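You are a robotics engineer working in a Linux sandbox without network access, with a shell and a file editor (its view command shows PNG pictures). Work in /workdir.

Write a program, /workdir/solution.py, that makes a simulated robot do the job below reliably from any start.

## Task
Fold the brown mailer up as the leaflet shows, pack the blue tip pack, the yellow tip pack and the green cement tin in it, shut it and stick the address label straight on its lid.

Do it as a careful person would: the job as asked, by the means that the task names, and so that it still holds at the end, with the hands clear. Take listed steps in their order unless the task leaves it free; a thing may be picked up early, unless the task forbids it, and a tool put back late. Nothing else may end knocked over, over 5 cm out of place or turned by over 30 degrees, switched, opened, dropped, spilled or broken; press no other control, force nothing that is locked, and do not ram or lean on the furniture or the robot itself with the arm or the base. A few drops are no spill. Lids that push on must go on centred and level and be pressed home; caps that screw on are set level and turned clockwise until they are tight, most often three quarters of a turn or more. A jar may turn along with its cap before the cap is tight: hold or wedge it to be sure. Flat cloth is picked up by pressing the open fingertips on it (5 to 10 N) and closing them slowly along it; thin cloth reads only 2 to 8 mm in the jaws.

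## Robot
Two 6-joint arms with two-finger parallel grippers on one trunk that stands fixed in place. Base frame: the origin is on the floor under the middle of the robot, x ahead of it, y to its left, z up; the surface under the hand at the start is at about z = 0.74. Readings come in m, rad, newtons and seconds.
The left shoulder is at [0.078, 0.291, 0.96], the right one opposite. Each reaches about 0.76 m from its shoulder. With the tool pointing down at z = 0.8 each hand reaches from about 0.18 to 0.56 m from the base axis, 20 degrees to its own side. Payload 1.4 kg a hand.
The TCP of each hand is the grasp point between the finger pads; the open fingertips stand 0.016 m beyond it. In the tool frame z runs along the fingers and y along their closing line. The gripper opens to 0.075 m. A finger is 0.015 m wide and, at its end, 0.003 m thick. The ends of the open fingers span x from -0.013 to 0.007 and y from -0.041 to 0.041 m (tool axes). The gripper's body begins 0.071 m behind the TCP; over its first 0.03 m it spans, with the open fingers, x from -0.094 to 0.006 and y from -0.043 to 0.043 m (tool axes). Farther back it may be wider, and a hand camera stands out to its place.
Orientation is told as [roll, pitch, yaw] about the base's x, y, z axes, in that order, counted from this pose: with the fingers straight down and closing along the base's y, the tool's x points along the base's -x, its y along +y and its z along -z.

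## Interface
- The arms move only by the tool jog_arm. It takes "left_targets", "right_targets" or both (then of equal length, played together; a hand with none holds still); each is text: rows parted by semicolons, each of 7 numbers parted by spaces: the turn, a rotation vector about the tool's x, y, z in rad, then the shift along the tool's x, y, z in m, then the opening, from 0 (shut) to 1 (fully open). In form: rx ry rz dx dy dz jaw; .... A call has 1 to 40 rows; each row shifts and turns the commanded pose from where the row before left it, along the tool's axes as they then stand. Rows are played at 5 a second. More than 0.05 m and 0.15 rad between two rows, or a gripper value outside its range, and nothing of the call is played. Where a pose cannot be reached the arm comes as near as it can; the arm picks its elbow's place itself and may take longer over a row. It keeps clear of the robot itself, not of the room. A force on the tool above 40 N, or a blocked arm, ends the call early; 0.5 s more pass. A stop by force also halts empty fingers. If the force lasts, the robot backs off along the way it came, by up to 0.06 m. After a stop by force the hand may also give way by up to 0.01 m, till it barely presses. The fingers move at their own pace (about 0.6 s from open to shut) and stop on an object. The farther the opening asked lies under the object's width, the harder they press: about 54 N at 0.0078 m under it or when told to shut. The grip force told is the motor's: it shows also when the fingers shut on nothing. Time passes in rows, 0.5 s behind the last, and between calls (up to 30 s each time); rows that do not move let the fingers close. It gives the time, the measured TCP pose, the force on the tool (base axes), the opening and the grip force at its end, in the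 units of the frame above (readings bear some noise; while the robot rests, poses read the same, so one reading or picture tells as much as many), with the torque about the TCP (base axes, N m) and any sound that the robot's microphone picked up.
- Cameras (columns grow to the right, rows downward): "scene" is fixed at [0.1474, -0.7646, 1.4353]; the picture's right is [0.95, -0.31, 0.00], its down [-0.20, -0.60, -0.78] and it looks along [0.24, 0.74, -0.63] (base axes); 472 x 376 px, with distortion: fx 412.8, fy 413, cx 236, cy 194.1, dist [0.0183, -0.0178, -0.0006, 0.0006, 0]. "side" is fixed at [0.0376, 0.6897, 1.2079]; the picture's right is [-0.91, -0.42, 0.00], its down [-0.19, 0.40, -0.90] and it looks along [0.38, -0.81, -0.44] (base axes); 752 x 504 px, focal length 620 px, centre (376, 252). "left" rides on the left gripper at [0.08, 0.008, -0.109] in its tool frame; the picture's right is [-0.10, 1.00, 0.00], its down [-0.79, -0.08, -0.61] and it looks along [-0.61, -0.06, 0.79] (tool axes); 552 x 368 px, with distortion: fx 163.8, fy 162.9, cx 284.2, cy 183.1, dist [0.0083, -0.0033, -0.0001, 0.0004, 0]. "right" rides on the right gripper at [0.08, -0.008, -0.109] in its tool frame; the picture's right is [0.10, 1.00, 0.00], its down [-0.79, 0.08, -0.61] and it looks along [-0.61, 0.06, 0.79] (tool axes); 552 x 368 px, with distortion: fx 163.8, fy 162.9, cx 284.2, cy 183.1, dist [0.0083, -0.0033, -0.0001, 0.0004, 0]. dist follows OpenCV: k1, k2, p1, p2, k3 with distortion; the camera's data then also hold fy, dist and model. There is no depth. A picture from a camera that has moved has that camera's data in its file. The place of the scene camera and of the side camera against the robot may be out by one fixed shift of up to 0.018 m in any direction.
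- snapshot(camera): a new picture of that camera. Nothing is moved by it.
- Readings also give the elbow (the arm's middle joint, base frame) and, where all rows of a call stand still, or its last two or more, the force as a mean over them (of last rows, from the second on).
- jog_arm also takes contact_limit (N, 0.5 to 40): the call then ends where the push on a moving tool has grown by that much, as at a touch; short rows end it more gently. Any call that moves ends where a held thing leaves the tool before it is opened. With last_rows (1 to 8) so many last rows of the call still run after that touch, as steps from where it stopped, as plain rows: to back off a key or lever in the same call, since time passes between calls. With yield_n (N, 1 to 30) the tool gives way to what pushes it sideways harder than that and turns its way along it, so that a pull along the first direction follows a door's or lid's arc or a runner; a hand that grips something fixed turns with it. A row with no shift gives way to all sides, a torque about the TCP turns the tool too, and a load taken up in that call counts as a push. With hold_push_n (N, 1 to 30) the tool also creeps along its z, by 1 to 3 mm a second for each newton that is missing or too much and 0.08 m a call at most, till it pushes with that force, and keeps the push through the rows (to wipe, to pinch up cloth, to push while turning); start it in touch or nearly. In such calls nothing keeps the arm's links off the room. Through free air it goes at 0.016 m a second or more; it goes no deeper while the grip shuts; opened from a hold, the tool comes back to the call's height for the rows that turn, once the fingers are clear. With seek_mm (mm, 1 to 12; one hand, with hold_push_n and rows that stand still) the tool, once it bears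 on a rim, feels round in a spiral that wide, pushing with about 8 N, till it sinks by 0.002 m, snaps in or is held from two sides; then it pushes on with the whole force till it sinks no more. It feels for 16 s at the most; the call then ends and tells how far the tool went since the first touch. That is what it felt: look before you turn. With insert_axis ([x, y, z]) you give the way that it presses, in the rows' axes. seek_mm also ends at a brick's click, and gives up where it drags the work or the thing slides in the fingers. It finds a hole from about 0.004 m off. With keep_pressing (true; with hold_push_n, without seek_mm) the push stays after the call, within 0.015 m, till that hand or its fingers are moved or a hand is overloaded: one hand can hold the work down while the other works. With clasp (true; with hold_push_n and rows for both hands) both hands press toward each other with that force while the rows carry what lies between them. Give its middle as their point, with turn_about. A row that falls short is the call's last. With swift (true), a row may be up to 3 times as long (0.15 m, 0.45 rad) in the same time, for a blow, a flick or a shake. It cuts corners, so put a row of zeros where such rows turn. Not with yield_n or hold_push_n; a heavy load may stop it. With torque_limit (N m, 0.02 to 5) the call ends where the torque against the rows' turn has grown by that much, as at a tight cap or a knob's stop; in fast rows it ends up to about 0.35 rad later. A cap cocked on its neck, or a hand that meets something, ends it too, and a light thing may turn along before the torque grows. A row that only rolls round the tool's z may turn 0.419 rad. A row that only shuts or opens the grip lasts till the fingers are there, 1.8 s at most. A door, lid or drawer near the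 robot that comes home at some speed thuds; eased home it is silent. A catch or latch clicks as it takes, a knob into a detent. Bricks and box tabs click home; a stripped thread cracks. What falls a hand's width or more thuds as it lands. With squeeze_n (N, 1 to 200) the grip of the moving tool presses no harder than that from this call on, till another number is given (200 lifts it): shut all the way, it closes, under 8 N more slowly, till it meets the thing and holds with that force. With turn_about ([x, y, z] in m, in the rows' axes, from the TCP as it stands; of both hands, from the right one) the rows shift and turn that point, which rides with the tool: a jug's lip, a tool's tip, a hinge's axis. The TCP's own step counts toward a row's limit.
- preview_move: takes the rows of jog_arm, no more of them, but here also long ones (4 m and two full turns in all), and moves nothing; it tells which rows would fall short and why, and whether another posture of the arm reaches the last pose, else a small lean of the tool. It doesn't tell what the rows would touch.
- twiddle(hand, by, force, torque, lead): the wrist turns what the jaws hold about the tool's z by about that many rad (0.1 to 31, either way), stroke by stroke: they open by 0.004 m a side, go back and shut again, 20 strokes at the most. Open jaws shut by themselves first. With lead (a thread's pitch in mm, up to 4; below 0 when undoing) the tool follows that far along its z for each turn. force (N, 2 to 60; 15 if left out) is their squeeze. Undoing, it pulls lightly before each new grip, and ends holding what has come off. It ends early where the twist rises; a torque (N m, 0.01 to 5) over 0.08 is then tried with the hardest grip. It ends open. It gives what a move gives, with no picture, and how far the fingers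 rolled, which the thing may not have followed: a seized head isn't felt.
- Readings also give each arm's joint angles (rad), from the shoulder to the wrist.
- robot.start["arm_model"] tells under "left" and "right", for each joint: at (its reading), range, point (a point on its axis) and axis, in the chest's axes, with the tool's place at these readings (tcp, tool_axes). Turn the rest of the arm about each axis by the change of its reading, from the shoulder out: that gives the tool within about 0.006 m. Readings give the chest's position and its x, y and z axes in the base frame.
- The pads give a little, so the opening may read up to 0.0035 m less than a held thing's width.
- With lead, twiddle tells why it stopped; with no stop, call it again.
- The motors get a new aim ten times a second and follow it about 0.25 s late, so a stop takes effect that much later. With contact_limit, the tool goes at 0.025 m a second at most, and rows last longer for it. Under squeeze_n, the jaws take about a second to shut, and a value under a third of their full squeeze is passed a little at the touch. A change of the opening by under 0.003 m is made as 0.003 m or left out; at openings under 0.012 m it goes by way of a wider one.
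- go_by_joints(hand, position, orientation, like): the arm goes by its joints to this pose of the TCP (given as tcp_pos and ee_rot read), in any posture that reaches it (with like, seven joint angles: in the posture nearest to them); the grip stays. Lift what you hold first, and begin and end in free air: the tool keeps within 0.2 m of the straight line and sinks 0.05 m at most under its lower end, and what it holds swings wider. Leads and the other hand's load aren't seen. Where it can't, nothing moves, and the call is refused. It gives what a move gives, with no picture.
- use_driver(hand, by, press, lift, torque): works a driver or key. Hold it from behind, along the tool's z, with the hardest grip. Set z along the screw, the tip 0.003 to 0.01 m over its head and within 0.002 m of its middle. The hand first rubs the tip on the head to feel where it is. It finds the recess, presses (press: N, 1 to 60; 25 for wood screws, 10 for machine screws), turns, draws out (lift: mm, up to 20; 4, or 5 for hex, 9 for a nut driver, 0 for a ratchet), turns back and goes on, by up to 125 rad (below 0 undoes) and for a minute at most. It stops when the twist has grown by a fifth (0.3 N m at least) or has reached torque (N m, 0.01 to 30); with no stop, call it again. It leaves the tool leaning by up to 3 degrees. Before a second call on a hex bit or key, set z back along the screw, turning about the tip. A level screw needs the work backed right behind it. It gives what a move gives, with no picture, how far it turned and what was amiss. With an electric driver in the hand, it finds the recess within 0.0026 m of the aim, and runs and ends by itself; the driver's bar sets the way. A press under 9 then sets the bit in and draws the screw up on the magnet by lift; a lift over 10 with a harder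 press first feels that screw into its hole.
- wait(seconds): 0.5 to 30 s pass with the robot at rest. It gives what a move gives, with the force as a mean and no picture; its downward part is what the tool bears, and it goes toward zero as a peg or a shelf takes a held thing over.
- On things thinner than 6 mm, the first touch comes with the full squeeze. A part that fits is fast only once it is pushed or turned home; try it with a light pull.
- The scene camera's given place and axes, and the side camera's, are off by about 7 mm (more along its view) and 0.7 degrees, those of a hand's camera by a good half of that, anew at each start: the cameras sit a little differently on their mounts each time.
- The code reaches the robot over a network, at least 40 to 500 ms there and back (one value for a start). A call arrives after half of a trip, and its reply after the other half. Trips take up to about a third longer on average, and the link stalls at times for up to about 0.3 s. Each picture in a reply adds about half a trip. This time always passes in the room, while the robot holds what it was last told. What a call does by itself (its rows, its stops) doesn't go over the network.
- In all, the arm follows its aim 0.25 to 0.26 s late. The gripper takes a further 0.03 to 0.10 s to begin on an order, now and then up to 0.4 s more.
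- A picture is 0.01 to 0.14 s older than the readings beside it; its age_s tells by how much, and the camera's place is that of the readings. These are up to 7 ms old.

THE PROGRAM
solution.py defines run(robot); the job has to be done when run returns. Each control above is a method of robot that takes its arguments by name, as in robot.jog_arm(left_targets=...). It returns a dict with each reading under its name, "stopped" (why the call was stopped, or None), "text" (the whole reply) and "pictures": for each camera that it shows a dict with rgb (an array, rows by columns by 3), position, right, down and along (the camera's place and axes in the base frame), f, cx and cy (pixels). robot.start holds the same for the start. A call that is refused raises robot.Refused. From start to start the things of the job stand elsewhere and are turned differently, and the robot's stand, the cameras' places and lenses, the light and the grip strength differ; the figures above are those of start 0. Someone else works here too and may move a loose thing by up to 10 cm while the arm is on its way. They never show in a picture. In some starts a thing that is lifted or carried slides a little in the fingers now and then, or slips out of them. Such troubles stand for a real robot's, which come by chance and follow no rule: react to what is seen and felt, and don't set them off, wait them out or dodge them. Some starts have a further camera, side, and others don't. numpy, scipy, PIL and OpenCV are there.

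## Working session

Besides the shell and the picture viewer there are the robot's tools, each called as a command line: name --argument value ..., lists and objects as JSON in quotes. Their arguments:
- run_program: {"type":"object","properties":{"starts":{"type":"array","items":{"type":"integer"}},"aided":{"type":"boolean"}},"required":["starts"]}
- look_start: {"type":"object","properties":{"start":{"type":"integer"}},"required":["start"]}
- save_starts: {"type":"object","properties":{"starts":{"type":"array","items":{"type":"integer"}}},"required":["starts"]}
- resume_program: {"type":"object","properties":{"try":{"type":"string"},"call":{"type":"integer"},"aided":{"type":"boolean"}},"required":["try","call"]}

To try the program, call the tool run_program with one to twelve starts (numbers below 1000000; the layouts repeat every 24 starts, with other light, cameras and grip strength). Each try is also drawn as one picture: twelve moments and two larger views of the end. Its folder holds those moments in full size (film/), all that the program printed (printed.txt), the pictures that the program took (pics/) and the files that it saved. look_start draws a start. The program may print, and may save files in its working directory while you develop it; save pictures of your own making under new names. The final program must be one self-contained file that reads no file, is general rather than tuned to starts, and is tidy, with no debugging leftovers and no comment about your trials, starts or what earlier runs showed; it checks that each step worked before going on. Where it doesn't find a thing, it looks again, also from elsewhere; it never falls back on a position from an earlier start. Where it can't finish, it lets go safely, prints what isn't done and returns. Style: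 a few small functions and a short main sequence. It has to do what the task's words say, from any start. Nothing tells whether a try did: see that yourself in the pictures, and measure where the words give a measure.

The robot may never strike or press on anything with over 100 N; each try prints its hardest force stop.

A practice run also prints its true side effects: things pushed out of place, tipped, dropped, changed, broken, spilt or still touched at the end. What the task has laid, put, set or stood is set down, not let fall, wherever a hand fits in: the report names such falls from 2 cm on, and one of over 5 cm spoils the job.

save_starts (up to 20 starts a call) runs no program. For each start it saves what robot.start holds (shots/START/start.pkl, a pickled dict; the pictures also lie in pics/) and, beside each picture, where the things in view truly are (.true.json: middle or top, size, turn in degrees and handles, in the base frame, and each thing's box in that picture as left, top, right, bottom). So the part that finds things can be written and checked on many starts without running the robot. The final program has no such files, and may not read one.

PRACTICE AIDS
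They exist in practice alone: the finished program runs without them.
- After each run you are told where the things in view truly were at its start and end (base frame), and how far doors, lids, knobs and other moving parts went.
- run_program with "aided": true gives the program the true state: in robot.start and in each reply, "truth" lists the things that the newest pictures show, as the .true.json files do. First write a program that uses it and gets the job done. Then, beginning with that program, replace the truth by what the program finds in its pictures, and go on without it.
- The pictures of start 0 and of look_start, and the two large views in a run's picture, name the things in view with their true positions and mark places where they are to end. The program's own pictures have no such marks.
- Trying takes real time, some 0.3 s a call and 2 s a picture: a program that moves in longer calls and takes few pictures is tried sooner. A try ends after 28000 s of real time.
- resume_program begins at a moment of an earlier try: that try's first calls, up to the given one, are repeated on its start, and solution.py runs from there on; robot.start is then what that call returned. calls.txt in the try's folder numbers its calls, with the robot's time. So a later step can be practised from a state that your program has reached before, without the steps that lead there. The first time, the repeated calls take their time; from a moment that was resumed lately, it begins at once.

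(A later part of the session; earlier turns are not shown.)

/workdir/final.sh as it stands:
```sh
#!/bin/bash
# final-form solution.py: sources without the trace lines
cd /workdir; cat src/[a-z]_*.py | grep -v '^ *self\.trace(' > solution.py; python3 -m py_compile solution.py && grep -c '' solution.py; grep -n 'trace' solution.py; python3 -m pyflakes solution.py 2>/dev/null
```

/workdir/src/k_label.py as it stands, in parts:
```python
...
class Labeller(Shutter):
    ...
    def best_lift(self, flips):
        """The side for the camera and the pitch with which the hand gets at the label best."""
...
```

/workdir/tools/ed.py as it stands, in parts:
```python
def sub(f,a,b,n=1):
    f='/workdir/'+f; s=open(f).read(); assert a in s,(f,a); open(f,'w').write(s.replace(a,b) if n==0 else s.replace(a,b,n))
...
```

```bash
cd /workdir && cat src/g_place.py
```

```text
# ---------------------------------------------------------------- making room

MIDWAY = np.array([.395, -.01, -90])
FLOOR = np.array([(u, v, 0) for u, v in product((-.04, 0, .04), np.arange(-.05, .28, .04))])
FINGER_ROOM = [('front', (.17, -.09, 0)), ('front', (.13, -.135, 0))] + [
    (f'{side} {name}', (s * u, v, z)) for side, s in SIDES.items() for name, u, v, z in
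    [('outer', .275, -.015, 0), ('outer', .275, .015, 0), ('back ear', .173, .09, 0), ('back ear', .215, .095, .06), ('wing', .23, 0, .07)]]
HANDLES = [(0, 'outer', .135, 0), (0, 'back ear', .118, .09), (0, 'front ear', .118, -.09), (.2, 'base', .07, 0), (.25, 'back', .07, .09)]


def leaning(tilt, yaw=0):
    """Tool axes with the jaws level and the fingers pointing down and ahead."""
    return turn(Z, yaw) @ turn(U, tilt) @ axes(-Z, -V)


def slanting(yaw, pitch, flip):
    """Tool axes with one finger above the other, pointing ahead and down; flip tells the camera's side."""
    return turn(Z, yaw) @ turn(U, -pitch) @ axes(V, U * flip)


def laid_at(places, points):
    """Points of the mailer when it lies at some places."""
    return np.concatenate([points @ R.T + t for R, t in starmap(placed, places)])


def lack(room, need):
    return max(1 - room / need, 0)


class Placer(Handler):
    def handles(self, name, goal, square):
        """Ways to slide an item to a place: with two fingertips on its top or, if it is too far for that, with one."""
        (centre, yaw), (R, t) = self.place_of(name), self.pose
        out, start, end = (p * [1, 1, 0] for p in (centre - (self.arms['left'].foot - t) @ R, centre, (goal - t) @ R))
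        heading, spin = deg(np.arctan2(-out[0], out[1])), (-yaw % 180 - 90) * (square and name != TIN)
        top, pull = Z * SIZES[name][2] - .008 * unit(out), 2 * unit(end - start) - 5 * Z
        stations = [(k, start + (end - start) * k) for k in np.linspace(0, 1, int(norm(end - start) / .02) + 3)]
        for tilt, swing, share in product((5, 20, 35), (-30, -15, 0, 15, 30), (1, .5, 0)):
            yield tilt / 300 + abs(swing) / 200 + (1 - share) * abs(spin) / 200, [
                Aim(p + top, leaning(tilt - k * square * max(tilt - 25, 0), heading + swing + k * share * spin), .022, pull, HEEL)
                for k, p in stations]
        top += Z * CARD - .004 * unit(out)
        for pitch, swing, flip in product((20, 28, 36), (-15, 0, 15), (-1, 1)):
            turns = [slanting(heading + swing, np.interp(norm(p - start), [0, max(norm(end - start), .25)], [pitch, 60]), flip) for _, p in stations]
            yield .4 + abs(swing) / 200 - pitch / 300, [Aim(p + top, R, .05, pull, finger=-np.sign(R[2, 1])) for (_, p), R in zip(stations, turns)]

    def best_handle(self, name, goal, square=False):
        """The best of these ways, or None if the hand cannot reach."""
        with suppress(Failed):
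            return self.rank('left', list(self.handles(name, goal, square)), [{}], [name, 'leaflet'], least=-.06, keep=1)[0]

    def shift(self, name, goal, square=False):
        """Slides an item to a place; with square, it is turned to lie fore and aft."""
        best = self.best_handle(name, goal, square)
        if not best:
            raise Failed(f'the {name} is out of reach')
        self.trace('pair', best, best)
        self.approach('left', list(self.handles(name, goal, square))[best.index][1][0].by(Z * .045), look=False)
        self.sight('left', name, closely=False)
        start, *way = list(self.handles(name, goal, square))[best.index][1]
        self.move(left=[start.by(Z * h, force=NONE) for h in (.008, .004, .001)] + [start.but(force=-5 * Z), start, *way], step=.015, push=3)
        self.leave('left')
        self.things[name] = self.things[name].moved(*goal[:2], self.things[name].yaw)
        self.locate(name)

    def carried_to(self, aim, place):
        """Aims that ride with the mailer from where it lies to a place."""
        R, t = self.pose
        return [aim.moved(R.T @ T, (s - t) @ R) for T, s in starmap(placed, np.linspace(self.state[POSE], place, 4))]

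    def slide(self, place):
        """Drags the mailer to a place with the fingertips of both hands on its lid if it is shut, else on its flat parts."""
        flat, options = [name for name, (R, _) in fold(self.angles).items() if R[2, 2] > .997], {}
        for hand, s in SIDES.items():
            if 'lid' in self.locked:
                stands = self.stands(hand, [(0, (s * .072, v)) for v in (-.025, 0, .025)], height=LID)
            else:
                stands = self.stands(hand, [(cost, (s * u, v)) for cost, name, u, v in HANDLES if name in flat or f'{hand} {name}' in flat])
            options[hand] = [(cost, self.carried_to(aim.but(force=-7 * Z), place)[::3]) for cost, (aim,) in stands]
        chosen = self.pair(*(self.rank(hand, options[hand], [{}], ['lid'], keep=60) for hand in HANDS))
        aims = {hand: options[hand][k][1][0] for hand, k in zip(HANDS, chosen)}
        for hand in HANDS:
            self.touch_down(hand, aims[hand], push=3)
        ways = {hand: self.carried_to(aim, place) for hand, aim in aims.items()}
        self.move(step=.01, push=3, **{hand: [b.but(force=b.force + 3 * unit(b.p - a.p)) for a, b in zip(way, way[1:])] + way[-1:]
                                       for hand, way in ways.items()})
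        self.move(**{hand: way[-1].by((way[-1].p - self.felt(hand).p) * [1, 1, 0]) for hand, way in ways.items()})
        self.state[POSE] = place
        for hand in HANDS:
            self.leave(hand)
        self.unsettle(.006, 2)
        self.look(*HANDS, 'scene')

    def holds(self, hand):
        """Grips on a finished side wall or, before there is one, on an ear that stands on the flat back wall; each with its cost."""
        if not self.locked:
            return [(tilt / 250, Aim([SIDES[hand] * .095, .092, .028], leaning(tilt), force=-1.5 * Z)) for tilt in range(10, 31, 5)]
        return [(abs(tilt - 29) / 100 + 5 * abs(v + .01), Aim([SIDES[hand] * .095, v, .05], leaning(tilt)))
                for v, tilt in product((-.01, -.03), (29, 22, 15)) if hand + ' outer' in self.locked]

    def tow(self, place):
        """Draws the mailer to a place with one hand, if it can with the one that is ahead."""
        ways = []
        for hand in filter(self.holds, HANDS):
            options = [(cost + .3 * ((self.state[POSE][1] > place[1]) != (hand == 'left')), [grip.by(-grip.R[:, 2] * .055, jaw=.03), grip])
                       for cost, grip in self.holds(hand)]
            with suppress(Failed):
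                best = self.rank(hand, options, [{}], [*flap(hand + ' outer'), hand + ' front ear', hand + ' back ear'], 1, -.06)[0]
                ways.append((best.cost - best.grade, hand, options[best.index][1][1]))
        if not ways:
            raise Failed('neither hand can get at the mailer')
        _, hand, grip = min(ways)
        self.park(OTHER[hand])
        self.pinch(hand, grip, high=.016)
        self.move(**{hand: self.carried_to(grip, place)}, step=.01)
        self.state[POSE] = place
        self.let_go(hand, back=.08)
        self.unsettle(.006, 2)
        self.look(hand, 'scene')

    def bring(self, place):
        """Moves the mailer toward a place, by at most a moderate turn."""
        way = place - self.state[POSE]
        standing = 'lid' not in self.locked and min(self.angles['left outer'], self.angles['right outer']) > 20
        (self.tow if standing else self.slide)(self.state[POSE] + way / np.ceil(abs(way[2]) / 32 + .01))

    def shape(self):
        """Points all over the mailer as it is folded now, and points where the fingers will still need room."""
        solid = Solid((np.eye(3), NONE), self.angles)
        rim = apply(solid.turns[RIM_PANEL], RIM_POINT) + solid.shifts[RIM_PANEL]
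        floor = FLOOR[FLOOR[:, 1] < (1 if self.angles['back'] < 30 else .05)]
        return np.vstack([rim[::2], floor]), np.array([point for name, point in FINGER_ROOM if self.angles[name] < 30])

    def crowding(self, places, sheet, fingers):
        """What it costs to move the mailer through some places and to work on it at the last one; also the items in the way."""
        points = np.vstack([laid_at(places, sheet), laid_at(places[-1:], fingers)])
        room, feeder = {name: self.things[name].gaps(points).min() for name in ITEMS}, self.blocks()['feeder'].gaps(points)
        blocking = [name for name in ITEMS if room[name] < .003 and name not in self.stuck]
        cost = sum(.3 if name in blocking else .04 * lack(room[name], .015) + 40 * max(-room[name], 0) for name in ITEMS)
        cost += lack(feeder.min(), .01) + .5 * lack(feeder[-len(fingers):].min(), .045)
        cost += 20 * (max(points[:, 0].max() - self.depth, 0) + max(self.edge - .03 - points[:, 0].min(), 0))
        return cost, blocking

    def plan(self, fuss, sheet, fingers):
        """Chooses the working place, and the places on the way there. Gives also the items that have to make way."""
        def awkward(home):
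            room = laid_at([home], fingers)
            return (fuss * abs(home - MIDWAY) @ [1, 1, .005]
                    + 50 * (max(self.edge - room[:, 0].min(), 0) + max(room[:, 1].max() - self.brink, 0)))

        def swept(path):
            return np.vstack([np.linspace(a, b, 8) for a, b in zip([here, *path], path)])
        here, crowding = self.state[POSE].copy(), partial(self.crowding, sheet=sheet, fingers=fingers)
        homes = np.array(list(product(np.arange(.395, .466, .01), np.arange(-.12, .111, .01), range(-100, -79, 5))))
        homes = sorted(homes, key=lambda home: awkward(home) + crowding([home])[0])[:12]
        detours = list(product((-.03, 0, .03), (-.06, -.03, 0, .03), (-10, 0, 10)))
        paths = [path for home in homes for path in [[home]] + [[(here + home) / 2 + detour, home] for detour in detours]]
        path = min(paths, key=lambda path: awkward(path[-1]) + crowding(swept(path))[0] + .04 * len(path)
                   + .5 * separation(np.array([here, *path[:-1]]), np.array(path)).sum())
        return path, swept(path), crowding(swept(path))[1]

    def refuges(self, name, needed, near, square=False):
        """The places near another one to which an item can be slid, clear of some points; the best comes first."""
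        def cost(goal):
            way = [item.moved(*p) for p in np.linspace([*item.centre[:2], yaw], [*goal[:2], 0 if square else yaw], 6)[1:]]
            corners = way[-1].corners()
            return (norm(goal - near) + lack(way[-1].gaps(needed).min(), .015) + .3 * lack(way[-1].gaps(others).min(), .025)
                    + lack(min(block.gaps(np.vstack([lying, others])).min() for block in way) + .01, .012)
                    + 50 * (max(self.sill - corners[:, 0].min(), 0) + max(corners[:, 1].max() - self.brink, 0) + max(goal[0] - self.depth, 0)))
        item, lying = self.things[name], laid_at([self.state[POSE]], self.shape()[0])
        yaw = (item.yaw + 90) % 180 - 90
        others = np.vstack([thing.corners() for other, thing in self.things.items() if other != name])
        goals = near + [(dx, dy, 0) for dx, dy in product(np.arange(-.15, .151, .015), repeat=2)]
        costs = np.array([cost(goal) for goal in goals])
        return list(goals[costs.argsort()][:(costs < .7).sum()])

    def survey(self):
        """Finds the things, and notes how far the table and the free room are known to reach."""
        sheet = laid_at([self.state[POSE]], self.shape()[0])
        self.edge = sheet[:, 0].min() - .03 * self.attempt
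        for name in (LABEL, *ITEMS):
            self.locate(name)
        points = np.vstack([sheet, *(self.things[name].corners() for name in ITEMS)])
        self.edge, self.brink = points[:, 0].min() - .002, points[:, 1].max() + .02
        self.sill = max(self.edge, min(points[len(sheet):, 0].min(), self.state[POSE][0] - .11))    # The blank may overhang the table.
        self.depth = max(self.depth, sheet[:, 0].max())

    def lay_out(self, fuss=2.5):
        """Slides the mailer to a working place where both hands get at it, and the items out of its way.
        The more fuss, the more trouble is taken for the very best place."""
        self.stuck, self.fuss, (sheet, fingers) = set(), fuss, self.shape()
        for _ in range(10):
            path, places, blocking = self.plan(fuss, sheet, fingers)
            self.trace('plan', np.round(path, 3), blocking)
            self.home, needed = path[-1], np.vstack([laid_at(places[::-2], sheet), laid_at(path[-1:], fingers)])
            goals = self.refuges(blocking[0], needed, self.things[blocking[0]].centre)[:8] if blocking else []
            goals = [goal for goal in goals if self.best_handle(blocking[0], goal)]
            if goals and norm(goals[0] - self.things[blocking[0]].centre) > .005:
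                self.shift(blocking[0], goals[0])
            elif blocking:
                self.stuck.add(blocking[0])
            elif separation(self.state[POSE], self.home) > .012:
                self.bring(path[0])
            else:
                return
        raise Failed('there is no room for the mailer')

    def settle(self, play=.025):
        """Brings the mailer back if it is off its working place; after a mishap, the items are looked for again."""
        if self.locked:
            for _ in range(4):
                if separation(self.state[POSE], self.home) > play:
                    self.bring(self.home)
        elif self.attempt or separation(self.state[POSE], self.home) > play:
            for name in ITEMS:
                self.locate(name)
            if separation(self.state[POSE], self.home) > play or self.crowding([self.state[POSE]], *self.shape())[1]:
                self.lay_out(self.fuss)
```

```bash
cd /workdir && ./final.sh; grep -n -i -E 'truth|debug|open\(|pickle|trial|earlier run|TODO|print\(' solution.py; grep -n '#' solution.py | grep -v '^[0-9]*:# -----' | head; python3 - <<'E'
import ast,re
src=open('/workdir/solution.py').read()
t=ast.parse(src)
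names=[n.name for n in ast.walk(t) if isinstance(n,(ast.FunctionDef,ast.ClassDef))]
for n in t.body:
    if isinstance(n,ast.Assign):
        for x in ast.walk(n):
            if isinstance(x,ast.Name) and isinstance(x.ctx,ast.Store): names.append(x.id)
    if isinstance(n,(ast.Import,ast.ImportFrom)):
        names+= [(a.asname or a.name) for a in n.names]
print('used once:',[n for n in set(names) if len(re.findall(r'\b'+n+r'\b',src))<2])
attrs=set(re.findall(r'self\.(\w+)',src))
print('attrs once:',[a for a in attrs if len(re.findall(r'\b'+a+r'\b',src))<2])
# unused locals
for f in ast.walk(t):
    if isinstance(f,ast.FunctionDef):
        st={x.id for x in ast.walk(f) if isinstance(x,ast.Name) and isinstance(x.ctx,ast.Store)}|{a.arg for a in f.args.args}
        ld={x.id for x in ast.walk(f) if isinstance(x,ast.Name) and isinstance(x.ctx,ast.Load)}
        u=st-ld-{'_','self'}
        if u: print(f.name,u)
print(max(map(len,src.splitlines())))
E
```

```text
2270
1211:                print(f'Trying again, as {trouble}.')
2269:        print(f'Not done, as {trouble}:', ', '.join(name for name, _ in job))
757:    # ---- finding room for the hands
1440:        self.sill = max(self.edge, min(points[len(sheet):, 0].min(), self.state[POSE][0] - .11))    # The blank may overhang the table.
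1961:TUCKED = 125    # Bent any farther, the tuck flap no longer springs against the front wall hard enough to keep the lid down.
used once: ['ON_BACK']
attrs once: []
take_label {'flip'}
149
```

```bash
cd /workdir && grep -n 'ON_BACK' -B2 -A2 src/*.py; cat src/k_label.py
```

```text
src/h_fold.py-5-BEHIND = .017
src/h_fold.py-6-ON_BASE = [(abs(u) * 2, (u, v)) for u, v in product((-.06, -.03, 0, .03, .06), (-.02, .01, .04))]
src/h_fold.py:7:ON_BACK = [(abs(u) * 2, (u, .1)) for u in (-.06, -.04, -.02, 0, .02, .04, .06)]
src/h_fold.py-8-NEAR_FRONT = [(abs(u + .03) * 2, (u, v)) for u, v in product((-.07, -.05, -.03), (-.035, -.015))]
src/h_fold.py-9-NEAR_BACK = [(abs(u) * 2 + (v < .06) * .05, (u, v)) for u, v in product((-.07, -.05, -.03, 0, .03, .05, .07), (.035, .09))]


# ---------------------------------------------------------------- the label

BITE, LIP, DROOP, LABEL_AT = .012, .03, rad(11), .02
LAYING = {1: np.array([.41, 0, -92]), -1: np.array([.425, 0, -48])}


def laid(flip, pitch, slope, slip=NONE):
    """The pinch when the label's far edge is in its place on the lid and its body slopes up from there."""
    def rise(a):
        return Z * np.sin(rad(a)) - V * np.cos(rad(a))
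    length = SIZES[LABEL][1]
    far = [LABEL_AT, length / 2 + .0015 - slope / 8000, LID + .0005]
    return Aim(far + (length - LIP) * rise(slope) + (LIP - BITE) * rise(pitch), slanting(0, pitch, flip) @ turn(V, -slip[2]),
               point=TIP + [slip[0], 0, slip[1]])


def hanging(hand, slip=NONE):
    """The corners of the label's lip and drooping body in a hand. It has slipped along the tool's x and z, and is spun in the jaws."""
    R = hand.R @ turn(V, slip[2])
    fold_ = hand.tcp + hand.R @ (TIP + [slip[0], 0, slip[1]]) + R[:, 2] * (LIP - BITE)
    way = R[:, 2] * np.cos(DROOP) - R[:, 1] * np.sign(R[2, 1]) * np.sin(DROOP)
    return np.array([[fold_ + R[:, 0] * side * SIZES[LABEL][0] / 2 + end for side in (-1, 1) for end in (NONE, far)]
                     for far in (-R[:, 2] * LIP, way * (SIZES[LABEL][1] - LIP))])


class Labeller(Shutter):
    def lifting(self, flip, pitch, lift):
        """The lower finger under the label's free end, which it has lifted by an angle."""
        centre, yaw = self.place_of(LABEL)
        R, way = slanting(yaw, pitch, flip), turn(Z, yaw) @ V
        edge = centre - way * (SIZES[LABEL][1] / 2 - LIP + LIP * np.cos(rad(lift))) + Z * LIP * np.sin(rad(lift))
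        wide = np.clip((BITE * np.sin(rad(pitch)) + .012) / np.cos(rad(pitch)), .028, OPEN)
        return Aim(edge, R, np.interp(lift, [0, pitch - 12], [wide, .013]), point=TIP - BITE * Z, finger=-np.sign(R[:, 1] @ (Z + way)))

    def below(self, flip, pitch, back=0.):
        aim = self.lifting(flip, pitch, 0)
        return aim.by(-Z * np.interp(pitch, [25, 80], [.008, .003]) - back * np.cos(rad(pitch)) ** .5 * unit(aim.R[:, 2] * [1, 1, 0]))

    def best_lift(self, flips):
        """The side for the camera and the pitch with which the hand gets at the label best."""
        ways = list(product(flips, range(25, 85, 5)))
        options = [(pitch / 100 + (flip < 0) * .15, [self.below(flip, pitch, .025), self.below(flip, pitch),
                                                     self.lifting(flip, pitch, pitch - 12)]) for flip, pitch in ways]
        best = self.rank('right', options, [{}], [LABEL, 'feeder'])[0]
        self.trace('pair', best, best)
        self.trace('lift', *ways[best.index])
        return ways[best.index]

    def present_lid(self):
        """Turns the mailer so that the hand can lay the label on it the way it has to take it."""
        self.park(*HANDS)
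        self.locate(LABEL)
        self.flip = self.best_lift(LAYING)[0]
        self.home = LAYING[self.flip]
        self.settle()

    def take_label(self):
        """Lifts the label's free end with the lower finger, pinches it and peels the label off."""
        self.park(*HANDS)
        self.locate(LABEL)
        way = flip, pitch = self.best_lift([self.flip])
        self.approach('right', self.below(*way, .025).by(Z * .04), look=False)
        self.sight('right', LABEL)
        self.move(right=[self.below(*way, .025), self.below(*way)], step=.01, squeeze=200)
        self.move(right=[self.lifting(*way, a) for a in steps(0, pitch - 12, 3.5)], step=.004)
        self.trace('snap', 'lifted')
        held = self.aim('right').on(TIP).but(jaw=0)
        self.move(right=[held] * 4, squeeze=20)
        self.trace('snap', 'held')
        self.loads['right'] = Load(self.goal['right'], -1, .003)
        self.move(right=held.by(unit(held.R[:, 2] * [1, 1, 0]) * .024 + Z * .1), step=.008)
        self.trace('snap', 'up')
        self.label_taken([self.view('right')])
        corners = (hanging(held)[1] - held.tcp) @ held.R
        self.arms['right'].load = np.c_[np.linspace(*np.linspace(corners[:2], corners[2:], 4).swapaxes(0, 1), 4).reshape(-1, 3), np.full(16, .004)]

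    def label_taken(self, views):
        if self.spot(LABEL, views, .01):
            self.unload('right')
            raise Failed('the label has stayed on the feeder')

    def label_slip(self):
        """Looks how the label hangs in the hand."""
        (R, t), hand, arm = self.pose, self.felt('right').moved(*self.pose), self.arms['right']
        corners = (hanging(hand)[1] - t) @ R
        normal = unit(np.cross(corners[1] - corners[0], corners[2] - corners[0]))
        self.watch('left', corners.mean(0), normal * np.sign(normal[2]))
        load, arm.load = arm.load, arm.load[:0]
        views, arm.load = [self.view(name) for name in ('left', *self.fixed)], load
        self.label_taken(views)
        fits = []
        for slip in [0, -.004, -12], [0, -.004, 0], [0, -.004, 12]:
            for width in .005, .0025, .0015:
                slip, score = matched(LABEL, views, partial(hanging, hand), slip, [1, 1, 600], width)
            fits.append((score - 15 * abs(slip[2]), slip))
        score, slip = max(fits, key=lambda fit: fit[0])
        self.trace('slip', slip * [1e3, 1e3, 1], score)
        return slip

    def stick_label(self):
        """Lays the label on the lid, pins it there with the other hand and draws the fingers off it."""
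        if not self.carries('right'):
            self.take_label()
        self.look('left', *self.fixed)
        spots = [(aside * 4, (LABEL_AT - aside, v)) for aside, v in product((0, .015), (.032, .044))]
        pitches, stands = (22, 26, 30, 35, 40, 45), self.stands('left', spots, height=LID)
        pins = [(cost, [aim.but(force=-14 * Z)] * 2 + [aim.by(Z * .07 - U * .12, force=NONE)]) for cost, (aim,) in stands]
        ways = [partial(laid, self.flip, pitch) for pitch in pitches]
        options = [(pitch / 100, [at(0), at(0).by(-V * .04), at(40)]) for pitch, at in zip(pitches, ways)]
        choice, pin = self.pair(self.rank('right', options, [{}], ['lid', 'front', 'tuck']), self.rank('left', pins, [{}], ['lid'], keep=100))
        self.approach('right', ways[choice](40).by(Z * .03))
        at = partial(ways[choice], slip=self.label_slip())
        self.approach('left', pins[pin][1][2])
        self.unload('right')
        with suppress(Failed):
            self.move(right=[at(a) for a in steps(40, -1, 5)], step=.005)
            self.trace('snap', 'laid')
            self.touch_down('left', pins[pin][1][0], look=False)
            free = at(-1).on(TIP, -np.sign(at(0).R[2, 1])).but(jaw=.012)
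            self.move(right=[free, free, free.by(-V * .045)], step=.004)
            self.trace('snap', 'free')
            self.move(right=free.by(-V * .045 + Z * .05))
        self.back_off()

    def press_label(self):
        """Presses the label on, row by row, with both fingertips well within the lid."""
        R = leaning(25, -25 if self.flip > 0 else -45)
        rows = [Aim([LABEL_AT, v * (.044 - .02 * abs(R[1, 1])), LID], R, .04, -7 * Z, HEEL) for v in np.linspace(1.1, -1, 7)]
        self.approach('left', rows[0].by(Z * .03))
        self.move(left=[aim for row in rows for aim in (row.by(Z * .004, force=NONE), row.but(force=NONE), row, row,
                                                        row.by(Z * .007, force=NONE))], push=4)
        self.move(left=self.aim('left').by(Z * .04))

    def inspect(self):
        """Presses the lid home once more, and sees that it stays down and that the label is on it and straight."""
        def outline(place):
            return [Block(Z * LID, 0, SIZES[LABEL]).moved(*place).corners() @ R.T + t]
        self.press_home()
        self.park('left')
        self.look('left', *self.fixed)
        views = [self.view(name) for name in ('left', *self.fixed)]
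        self.trace('ajar', [round(self.overlap([view], lid=81, tuck=98) - self.overlap([view]), 1) for view in views])
        if self.overlap(views, lid=81, tuck=98) > self.overlap(views) + 1:
            raise Failed('the lid has sprung open')
        self.watch('left', np.array([LABEL_AT, 0, LID]), Z)
        self.look('left', *self.fixed)
        views, (R, t), place = [self.view('left')], self.pose, [LABEL_AT, 0, 0]
        for width in .006, .003, .0015:
            place, score = matched(LABEL, views, outline, place, [1, 1, 1000], width)
        self.trace('label', np.round(place * [1e3, 1e3, 1], 1), score)
        if score < 100 or abs(place[2]) > 6:
            raise Failed('the label is not straight on the lid')
```

```bash
cd /workdir && cat src/j_shut.py
```

```text
# ---------------------------------------------------------------- shutting

TUCKED = 125    # Bent any farther, the tuck flap no longer springs against the front wall hard enough to keep the lid down.


class Shutter(Packer):
    def hold_tuck(self, hand):
        """Pinches the tuck flap from the side and presses the mailer down by it. Gives the aims that turn the flap, and how far."""
        def at(slant, a):
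            aim = pinch_on('tuck', (s * .057, .272), -s * U, -s, s * slant, {**self.angles, 'tuck': a})
            return aim.on(TIP - .018 * aim.R.T @ crease('tuck', self.angles, a)[2]).but(force=V * a / 60 - 8 * Z)
        s, start = SIDES[hand], self.angles['tuck']
        beside, ways = s * .05 * U, list(product(range(20, 71, 10), (84, 76, 68) if hand == 'right' else [start]))
        options = [(abs(slant - 45) / 300 - end / 25, [at(slant, start).by(beside)] + [at(slant, a) for a in np.linspace(start, end, 4)])
                   for slant, end in ways]
        slant, end = ways[self.pick(hand, options, [{'tuck': a} for a in (start, *np.linspace(start, ways[0][1], 4))], ['tuck'])]
        self.pinch(hand, at(slant, start), way=beside)
        self.move(**{hand: at(slant, start)})
        return [at(slant, a) for a in steps(start, end, 8)], end

    def bend_wing(self, hand, angle=165):
        """Sweeps a wing forward and over, so that it stays square to the lid."""
        def at(pad, a):
            return pad(a, np.interp(a, [0, 60], [60, 38]), .015)
        name = hand + ' wing'
        start, (out, up) = self.angles[name], crease(name, self.angles, 0)[2:]
        pads, marks = pads_along(name, self.angles, [(0, SIDES[hand] * -.008)]), np.linspace(start, angle, 6)
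        at = partial(at, pads[self.pick(hand, [(cost, [at(pad, a) for a in marks]) for cost, pad in pads],
                                        [{name: a} for a in marks], [name, 'lid'])][1])
        behind = at(start).by(-crease(name, self.angles)[3] * .008)
        self.approach(hand, behind.by(out * .045))
        self.move(**{hand: [behind, at(start)]}, step=.012)
        self.follow(hand, at, steps(start, angle, 22), 12)
        self.trace('over', hand)
        self.move(**{hand: [at(a) for a in steps(angle, 85, 10)] + [at(85).by(out * .008 + up * .04)]})
        self.check(name, 86, 70)

    def bend_right_wing(self):
        self.home = MIDWAY
        self.settle(.01)
        self.park('right')
        self.look('left', 'scene', spans={'lid': (-5, 20)})
        if self.angles['right wing'] < 70:
            self.hold_tuck('left')
            self.bend_wing('right')
            self.let_go('left')

    def turn_tuck(self):
        """The right hand holds the tuck flap while the left wing is bent, then turns it forward and keeps it so."""
        way, angle = self.hold_tuck('right')
        if self.angles['left wing'] < 70:
            self.bend_wing('left')
        self.move(right=way)
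        self.trace('turned', 'right')
        self.angles['lid'] += 3
        self.check('tuck', angle - 3, 56, lid=(-5, 25))

    def corner(self, lid, tuck):
        """Where the near fingertip bears on the tuck flap, the lid's front corner, and where the far tip bears on the lid."""
        crest, _, way, inside = crease('tuck', {**self.angles, 'lid': lid}, tuck)
        along, under = crease('lid', self.angles, lid)[2:]
        return crest + way * .035 - inside * CARD / 2, crest - under * CARD / 2, crest - along * .027 - under * CARD / 2

    def forked(self, u, swing, lid, tuck, play=.008):
        """The near fingertip on the tuck flap, and the far finger behind the lid."""
        near, *behind = self.corner(lid, tuck)
        R = turn(U, max(lid, 22)) @ turn(V, swing) @ axes(-Z, U * np.sign(u))
        far = np.sign(R[1, 1])
        span = ((behind - near) @ R[:, 1] * far).max() + play
        return Aim(near + u * U, R, span, -Z * np.interp(tuck, [50, 100], [0, 5]), finger=-far)

    def shut_lid(self):
        """Shuts the lid, or presses it home if its flap is already tucked in, and sees that it stays so."""
        self.settle()
        self.park('right')
        if self.angles['lid'] < 60:
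            self.tuck_in()
        else:
            self.press_home()
        self.leave('left')
        self.locked.pop('lid', None)
        self.angles.update(lid=90, tuck=89)
        self.look('left', *self.fixed, spans={'lid': (30, 75)})
        if self.angles['lid'] < 76:
            raise Failed('the lid has not stayed shut')
        self.locked.update(dict.fromkeys(flap('lid'), 90))
        self.angles.update(self.locked)

    def press_home(self):
        stands = self.stands('left', [(0, (-.045, -.02))], height=LID)
        self.touch_down('left', stands[self.pick('left', stands, [{'lid': 90}], ['lid'])][1][0].but(force=-15 * Z), push=3)

    def tuck_in(self):
        """Folds the tuck flap in between two fingers, and swings the lid down until the flap is behind the front wall."""
        if self.angles['tuck'] < 56:
            self.turn_tuck()
        lid, tuck = self.angles['lid'], self.angles['tuck']
        leant, held = max(lid, 4), max(lid, 22)
        marks = [(lid, tuck), (leant, 90), (leant, 112), (held, TUCKED, 0), (68, TUCKED, 0)]
        ways = list(product((-.02, -.04, -.055), (0, -12, -24, -36)))
        options = [(abs(swing) / 200, [self.forked(u, swing, *m) for m in marks]) for u, swing in ways]
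        aside = self.aim('right').by(U * .15 * self.goal['right'].force.any())
        way = ways[self.pick('left', options, [{'lid': m[0], 'tuck': m[1]} for m in marks], ['lid', 'tuck'], aside)]
        at = partial(self.forked, *way)
        self.approach('left', at(lid, tuck, .014).by(turn(U, lid) @ [0, .004, .03]))
        self.move(left=[at(lid, tuck, .014).by(Z * .006, force=NONE), at(lid, tuck, .012).but(force=-2 * Z)], step=.008)
        self.trace('landed', 'left')
        if self.goal['right'].force.any():
            self.let_go('right', .014, .08)
            self.park('right')
        self.follow('left', partial(at, leant), steps(tuck, 112, 22))
        self.move(left=[at(max(lid, 12), 118, .004), at(held, TUCKED, 0)], step=.01, squeeze=200)
        self.angles.update(lid=held, tuck=TUCKED)
        self.trace('sandwich', 'left')
        hinge, grip = crease('lid', self.angles)[0], self.felt('left')
        self.move(left=[grip.turned(hinge, U, a - held).but(force=-Z * np.interp(a, [26, 45], [6, 3])) for a in steps(held, 68, 6)], step=.01)
        self.trace('swung', 'left')
        self.press_lid(way[0], turn(U, -22) @ at(0, 0).R)

    def press_lid(self, u, upright):
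        """Lets the tuck flap spring against the front wall, and pushes the lid home with the far finger."""
        def at(lid, tilt, jaw, force=4):
            return Aim(self.corner(lid, 0)[2] + u * U, turn(U, tilt) @ upright, jaw, -force * Z, finger=np.sign(upright[1, 1]))

        def easing(tuck):
            near, _, far = self.corner(68, tuck)
            return at(68, deg(np.arctan2((far - near)[2], (far - near)[1])), norm(far - near) if tuck > 120 else .036)
        self.move(left=[easing(a) for a in (TUCKED, 110)] + [at(68, 14, .038)], step=.01)
        self.trace('upright', 'left')
        self.move(left=at(68, 14, .07))
        self.trace('opened', 'left')
        self.move(left=[at(a, 14, .07, 5) for a in steps(68, 90, 4)], step=.004)
        self.move(left=[at(90, 14, .07, 15)] * 2, push=3)
        self.trace('closed', 'left')
```

```bash
cd /workdir && sed -i '/^ON_BACK = /d' src/h_fold.py && cat > /tmp/e.py <<'E'
from ed import *
sub('src/k_label.py','''        way = flip, pitch = self.best_lift([self.flip])
''','''        way = _, pitch = self.best_lift([self.flip])
''')
E
cat tools/ed.py | head -20; PYTHONPATH=tools python3 /tmp/e.py; ./final.sh; grep -n 'way = _, pitch' solution.py; mkdir -p bak/158 && cp src/* bak/158/ && cp solution.py bak/158/final_solution.py
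```

```text
def sub(f,a,b,n=1):
    f='/workdir/'+f; s=open(f).read(); assert a in s,(f,a); open(f,'w').write(s.replace(a,b) if n==0 else s.replace(a,b,n))
def between(f,a,b,new):
    f='/workdir/'+f; s=open(f).read(); i=s.index(a); j=s.index(b,i) if b else len(s); open(f,'w').write(s[:i]+new+s[j:])
2269
2144:        way = _, pitch = self.best_lift([self.flip])
```

run_program --starts '[168,169,170,171,172,173,174,175,176,177,178,179]' --aided false

```text
start 168: the program ran to its end; ended at 1131 s after 727 calls; force stops 0; side effects: none; picture: runs/158_start168/film.png
truly, at the start (base frame, m): brown mailer middle [0.39, -0.083, 0.741], turned -34.0 degrees; blue tip pack middle [0.248, 0.186, 0.749], turned -69.0 degrees; brown mailer inside top [0.392, -0.08, 0.743], turned -34.0 degrees; yellow tip pack middle [0.379, 0.224, 0.749], turned 100.0 degrees; green cement tin middle [0.645, 0.208, 0.748], turned 44.0 degrees; address label middle [0.302, -0.386, 0.815], turned -101.0 degrees; brown mailer front wall middle [0.338, -0.16, 0.741], turned to 0.0 degrees (shut 90.0, open 0.0); brown mailer right front ear middle [0.439, -0.227, 0.741], turned to -0.0 degrees (shut 90.0, open 0.0); brown mailer left front ear middle [0.239, -0.092, 0.741], turned to -0.0 degrees (shut 90.0, open 0.0); brown mailer right outer wall middle [0.502, -0.159, 0.741], turned to -0.0 degrees (shut 90.0, open 0.0); brown mailer right wall top middle [0.535, -0.181, 0.741], turned to 0.0 degrees (shut 90.0, open 0.0); label feeder middle [0.328, -0.391, 0.777], turned -101.0 degrees; brown mailer left outer wall middle [0.278, -0.008, 0.741], turned to -0.0 degrees (shut 90.0, open 0.0); brown mailer back wall middle [0.442, -0.006, 0.741], turned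 to -0.0 degrees (shut 90.0, open 0.0); brown mailer right back ear middle [0.541, -0.075, 0.741], turned to 0.0 degrees (shut 90.0, open 0.0); brown mailer right inner wall middle [0.568, -0.203, 0.741], turned to 0.0 degrees (shut 90.0, open 0.0)
truly, at the end (base frame, m): address label middle [0.408, -0.018, 0.814], turned -93.0 degrees; label feeder middle [0.328, -0.391, 0.777], turned -101.0 degrees; brown mailer right wall top middle [0.403, -0.095, 0.814], turned to 90.8 degrees (shut 90.0, open 0.0); brown mailer left wall top middle [0.411, 0.096, 0.814], turned to 91.6 degrees (shut 90.0, open 0.0); brown mailer right front ear middle [0.372, -0.093, 0.777], turned to 89.5 degrees (shut 90.0, open 0.0); brown mailer right outer wall middle [0.403, -0.098, 0.778], turned to 89.6 degrees (shut 90.0, open 0.0); brown mailer right lid wing middle [0.405, -0.087, 0.785], turned to 89.2 degrees (shut 90.0, open 0.0); brown mailer right inner wall middle [0.403, -0.091, 0.778], turned to 88.6 degrees (shut 90.0, open 0.0); brown mailer left outer wall middle [0.411, 0.099, 0.778], turned to 89.6 degrees (shut 90.0, open 0.0); brown mailer left inner wall middle [0.411, 0.092, 0.778], turned to 87.8 degrees (shut 90.0, open 0.0); brown mailer lid middle [0.407, 0.001, 0.812], turned to 91.4 degrees (shut 90.0, open 0.0); brown mailer front wall middle [0.35, 0.003, 0.778], turned to 89.3 degrees (shut 90.0, open 0.0); brown mailer tuck flap middle [0.353, 0.003, 0.777], turned to 88.3 degrees (shut 90.0, open 0.0); white dye bottle middle [0.285, -0.63, 0.782], turned -90.0 degrees; brown mailer back wall middle [0.463, -0.002, 0.778], turned to 91.0 degrees (shut 90.0, open 0.0); dauber brush middle [0.395, -0.63, 0.778], turned 90.0 degrees
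truly, parts that move: brown mailer front wall turns from 90 (shut) to 0 (open) degrees: 0 at the start, 0 to 139 on the way, 89.3 at the end; brown mailer right front ear turns from 90 (shut) to 0 (open) degrees: -0 at the start, -8.3 to 156.2 on the way, 89.5 at the end; brown mailer left front ear turns from 90 (shut) to 0 (open) degrees: -0 at the start, -7.2 to 156.3 on the way, 89.5 at the end; brown mailer right outer wall turns from 90 (shut) to 0 (open) degrees: -0 at the start, -0 to 90.4 on the way, 89.6 at the end; brown mailer right wall top turns from 90 (shut) to 0 (open) degrees: 0 at the start, -2.2 to 94.9 on the way, 90.8 at the end; brown mailer left outer wall turns from 90 (shut) to 0 (open) degrees: -0 at the start, -0 to 90.5 on the way, 89.6 at the end; brown mailer back wall turns from 90 (shut) to 0 (open) degrees: -0 at the start, -0 to 91.1 on the way, 91 at the end; brown mailer right back ear turns from 90 (shut) to 0 (open) degrees: 0 at the start, 0 to 172 on the way, 89.5 at the end
Trying again, as the blue tip pack has moved.
Trying again, as a move was cut short: stopped in row 2 (left hand): the held thing left the tool; the commanded pose is now the measured one.
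Trying again, as the address label is not to be seen.

start 169: the program ran to its end; ended at 1159 s after 616 calls; force stops 0; side effects: none; picture: runs/158_start169/film.png
truly, at the start (base frame, m): brown mailer middle [0.319, -0.118, 0.741], turned -102.0 degrees; blue tip pack middle [0.465, 0.061, 0.749], turned -6.0 degrees; brown mailer inside top [0.323, -0.119, 0.743], turned -102.0 degrees; yellow tip pack middle [0.243, 0.206, 0.749], turned -55.0 degrees; green cement tin middle [0.582, 0.113, 0.748], turned 31.0 degrees; address label middle [0.361, -0.481, 0.815], turned -68.0 degrees; brown mailer right back ear middle [0.384, -0.255, 0.741], turned to 0.0 degrees (shut 90.0, open 0.0); brown mailer right outer wall middle [0.291, -0.25, 0.741], turned to -0.0 degrees (shut 90.0, open 0.0); brown mailer back wall middle [0.41, -0.137, 0.741], turned to -0.0 degrees (shut 90.0, open 0.0); brown mailer right wall top middle [0.283, -0.289, 0.741], turned to 0.0 degrees (shut 90.0, open 0.0); brown mailer right front ear middle [0.205, -0.217, 0.741], turned to -0.0 degrees (shut 90.0, open 0.0); brown mailer right lid wing middle [0.476, -0.268, 0.741], turned to 0.0 degrees (shut 90.0, open 0.0); brown mailer right inner wall middle [0.275, -0.328, 0.741], turned to 0.0 degrees (shut 90.0, open 0.0); brown mailer front wall middle [0.228, -0.099, 0.741], turned to -0.0 degrees (shut 90.0, open 0.0); brown mailer lid middle [0.5, -0.156, 0.741], turned to -0.0 degrees (shut 90.0, open 0.0); brown mailer left front ear middle [0.254, 0.018, 0.741], turned to -0.0 degrees (shut 90.0, open 0.0)
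truly, at the end (base frame, m): address label middle [0.455, -0.006, 0.815], turned -49.0 degrees; label feeder middle [0.385, -0.471, 0.777], turned -68.0 degrees; brown mailer left wall top middle [0.378, 0.079, 0.814], turned to 92.3 degrees (shut 90.0, open 0.0); brown mailer left outer wall middle [0.376, 0.081, 0.778], turned to 89.6 degrees (shut 90.0, open 0.0); brown mailer left lid wing middle [0.385, 0.074, 0.785], turned to 89.2 degrees (shut 90.0, open 0.0); brown mailer left inner wall middle [0.381, 0.076, 0.778], turned to 87.1 degrees (shut 90.0, open 0.0); brown mailer left front ear middle [0.355, 0.058, 0.777], turned to 89.5 degrees (shut 90.0, open 0.0); brown mailer right front ear middle [0.482, -0.084, 0.777], turned to 89.5 degrees (shut 90.0, open 0.0); brown mailer front wall middle [0.399, -0.03, 0.778], turned to 89.3 degrees (shut 90.0, open 0.0); brown mailer right wall top middle [0.505, -0.063, 0.814], turned to 91.8 degrees (shut 90.0, open 0.0); brown mailer tuck flap middle [0.402, -0.028, 0.777], turned to 88.3 degrees (shut 90.0, open 0.0); brown mailer lid middle [0.442, 0.008, 0.812], turned to 91.4 degrees (shut 90.0, open 0.0); brown mailer right lid wing middle [0.501, -0.056, 0.785], turned to 89.2 degrees (shut 90.0, open 0.0); brown mailer right outer wall middle [0.507, -0.066, 0.778], turned to 89.6 degrees (shut 90.0, open 0.0); brown mailer right inner wall middle [0.503, -0.06, 0.778], turned to 87.6 degrees (shut 90.0, open 0.0); brown mailer back wall middle [0.483, 0.045, 0.778], turned to 91.0 degrees (shut 90.0, open 0.0)
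truly, parts that move: brown mailer right back ear turns from 90 (shut) to 0 (open) degrees: 0 at the start, 0 to 172 on the way, 89.5 at the end; brown mailer right outer wall turns from 90 (shut) to 0 (open) degrees: -0 at the start, -0 to 90.4 on the way, 89.6 at the end; brown mailer back wall turns from 90 (shut) to 0 (open) degrees: -0 at the start, -0 to 91.1 on the way, 91 at the end; brown mailer right wall top turns from 90 (shut) to 0 (open) degrees: 0 at the start, -1.3 to 94.9 on the way, 91.8 at the end; brown mailer right front ear turns from 90 (shut) to 0 (open) degrees: -0 at the start, -6.7 to 156.6 on the way, 89.5 at the end; brown mailer right lid wing turns from 90 (shut) to 0 (open) degrees: 0 at the start, 0 to 158.3 on the way, 89.2 at the end; brown mailer right inner wall turns from 90 (shut) to 0 (open) degrees: 0 at the start, 0 to 135.6 on the way, 87.6 at the end; brown mailer front wall turns from 90 (shut) to 0 (open) degrees: -0 at the start, -0 to 138.2 on the way, 89.3 at the end

start 170: the program ran to its end; ended at 1115 s after 627 calls; force stops 0; side effects: none; picture: runs/158_start170/film.png
truly, at the start (base frame, m): brown mailer middle [0.364, -0.092, 0.741], turned -98.0 degrees; blue tip pack middle [0.382, 0.241, 0.749], turned 2.0 degrees; brown mailer inside top [0.368, -0.093, 0.743], turned -98.0 degrees; yellow tip pack middle [0.493, 0.205, 0.749], turned 78.0 degrees; green cement tin middle [0.645, 0.051, 0.748], turned 116.0 degrees; address label middle [0.513, -0.36, 0.815], turned -84.0 degrees; brown mailer right front ear middle [0.256, -0.198, 0.741], turned to -0.0 degrees (shut 90.0, open 0.0); brown mailer right outer wall middle [0.344, -0.226, 0.741], turned to -0.0 degrees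 (shut 90.0, open 0.0); brown mailer front wall middle [0.272, -0.079, 0.741], turned to -0.0 degrees (shut 90.0, open 0.0); brown mailer right wall top middle [0.338, -0.265, 0.741], turned to 0.0 degrees (shut 90.0, open 0.0); brown mailer right inner wall middle [0.332, -0.304, 0.741], turned to 0.0 degrees (shut 90.0, open 0.0); brown mailer right back ear middle [0.437, -0.225, 0.741], turned to 0.0 degrees (shut 90.0, open 0.0); brown mailer back wall middle [0.456, -0.106, 0.741], turned to -0.0 degrees (shut 90.0, open 0.0); brown mailer left front ear middle [0.291, 0.04, 0.741], turned to -0.0 degrees (shut 90.0, open 0.0); brown mailer left outer wall middle [0.384, 0.041, 0.741], turned to -0.0 degrees (shut 90.0, open 0.0); brown mailer right lid wing middle [0.529, -0.232, 0.741], turned to 0.0 degrees (shut 90.0, open 0.0)
truly, at the end (base frame, m): address label middle [0.402, -0.028, 0.815], turned -88.0 degrees; brown mailer right wall top middle [0.408, -0.101, 0.814], turned to 91.2 degrees (shut 90.0, open 0.0); brown mailer left wall top middle [0.4, 0.089, 0.814], turned to 90.9 degrees (shut 90.0, open 0.0); brown mailer right front ear middle [0.377, -0.102, 0.777], turned to 89.5 degrees (shut 90.0, open 0.0); brown mailer right outer wall middle [0.409, -0.104, 0.778], turned to 89.6 degrees (shut 90.0, open 0.0); brown mailer right lid wing middle [0.41, -0.093, 0.785], turned to 89.2 degrees (shut 90.0, open 0.0); brown mailer right inner wall middle [0.408, -0.097, 0.778], turned to 88.3 degrees (shut 90.0, open 0.0); brown mailer left outer wall middle [0.4, 0.093, 0.778], turned to 89.6 degrees (shut 90.0, open 0.0); brown mailer left inner wall middle [0.4, 0.086, 0.778], turned to 88.6 degrees (shut 90.0, open 0.0); label feeder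 middle [0.539, -0.357, 0.777], turned -84.0 degrees; brown mailer lid middle [0.405, -0.006, 0.812], turned to 91.4 degrees (shut 90.0, open 0.0); brown mailer front wall middle [0.347, -0.008, 0.778], turned to 89.3 degrees (shut 90.0, open 0.0); brown mailer tuck flap middle [0.35, -0.008, 0.777], turned to 88.2 degrees (shut 90.0, open 0.0); brown mailer back wall middle [0.46, -0.003, 0.778], turned to 91.0 degrees (shut 90.0, open 0.0); white dye bottle middle [0.335, -0.63, 0.782], turned -90.0 degrees; dauber brush middle [0.445, -0.63, 0.778], turned 90.0 degrees
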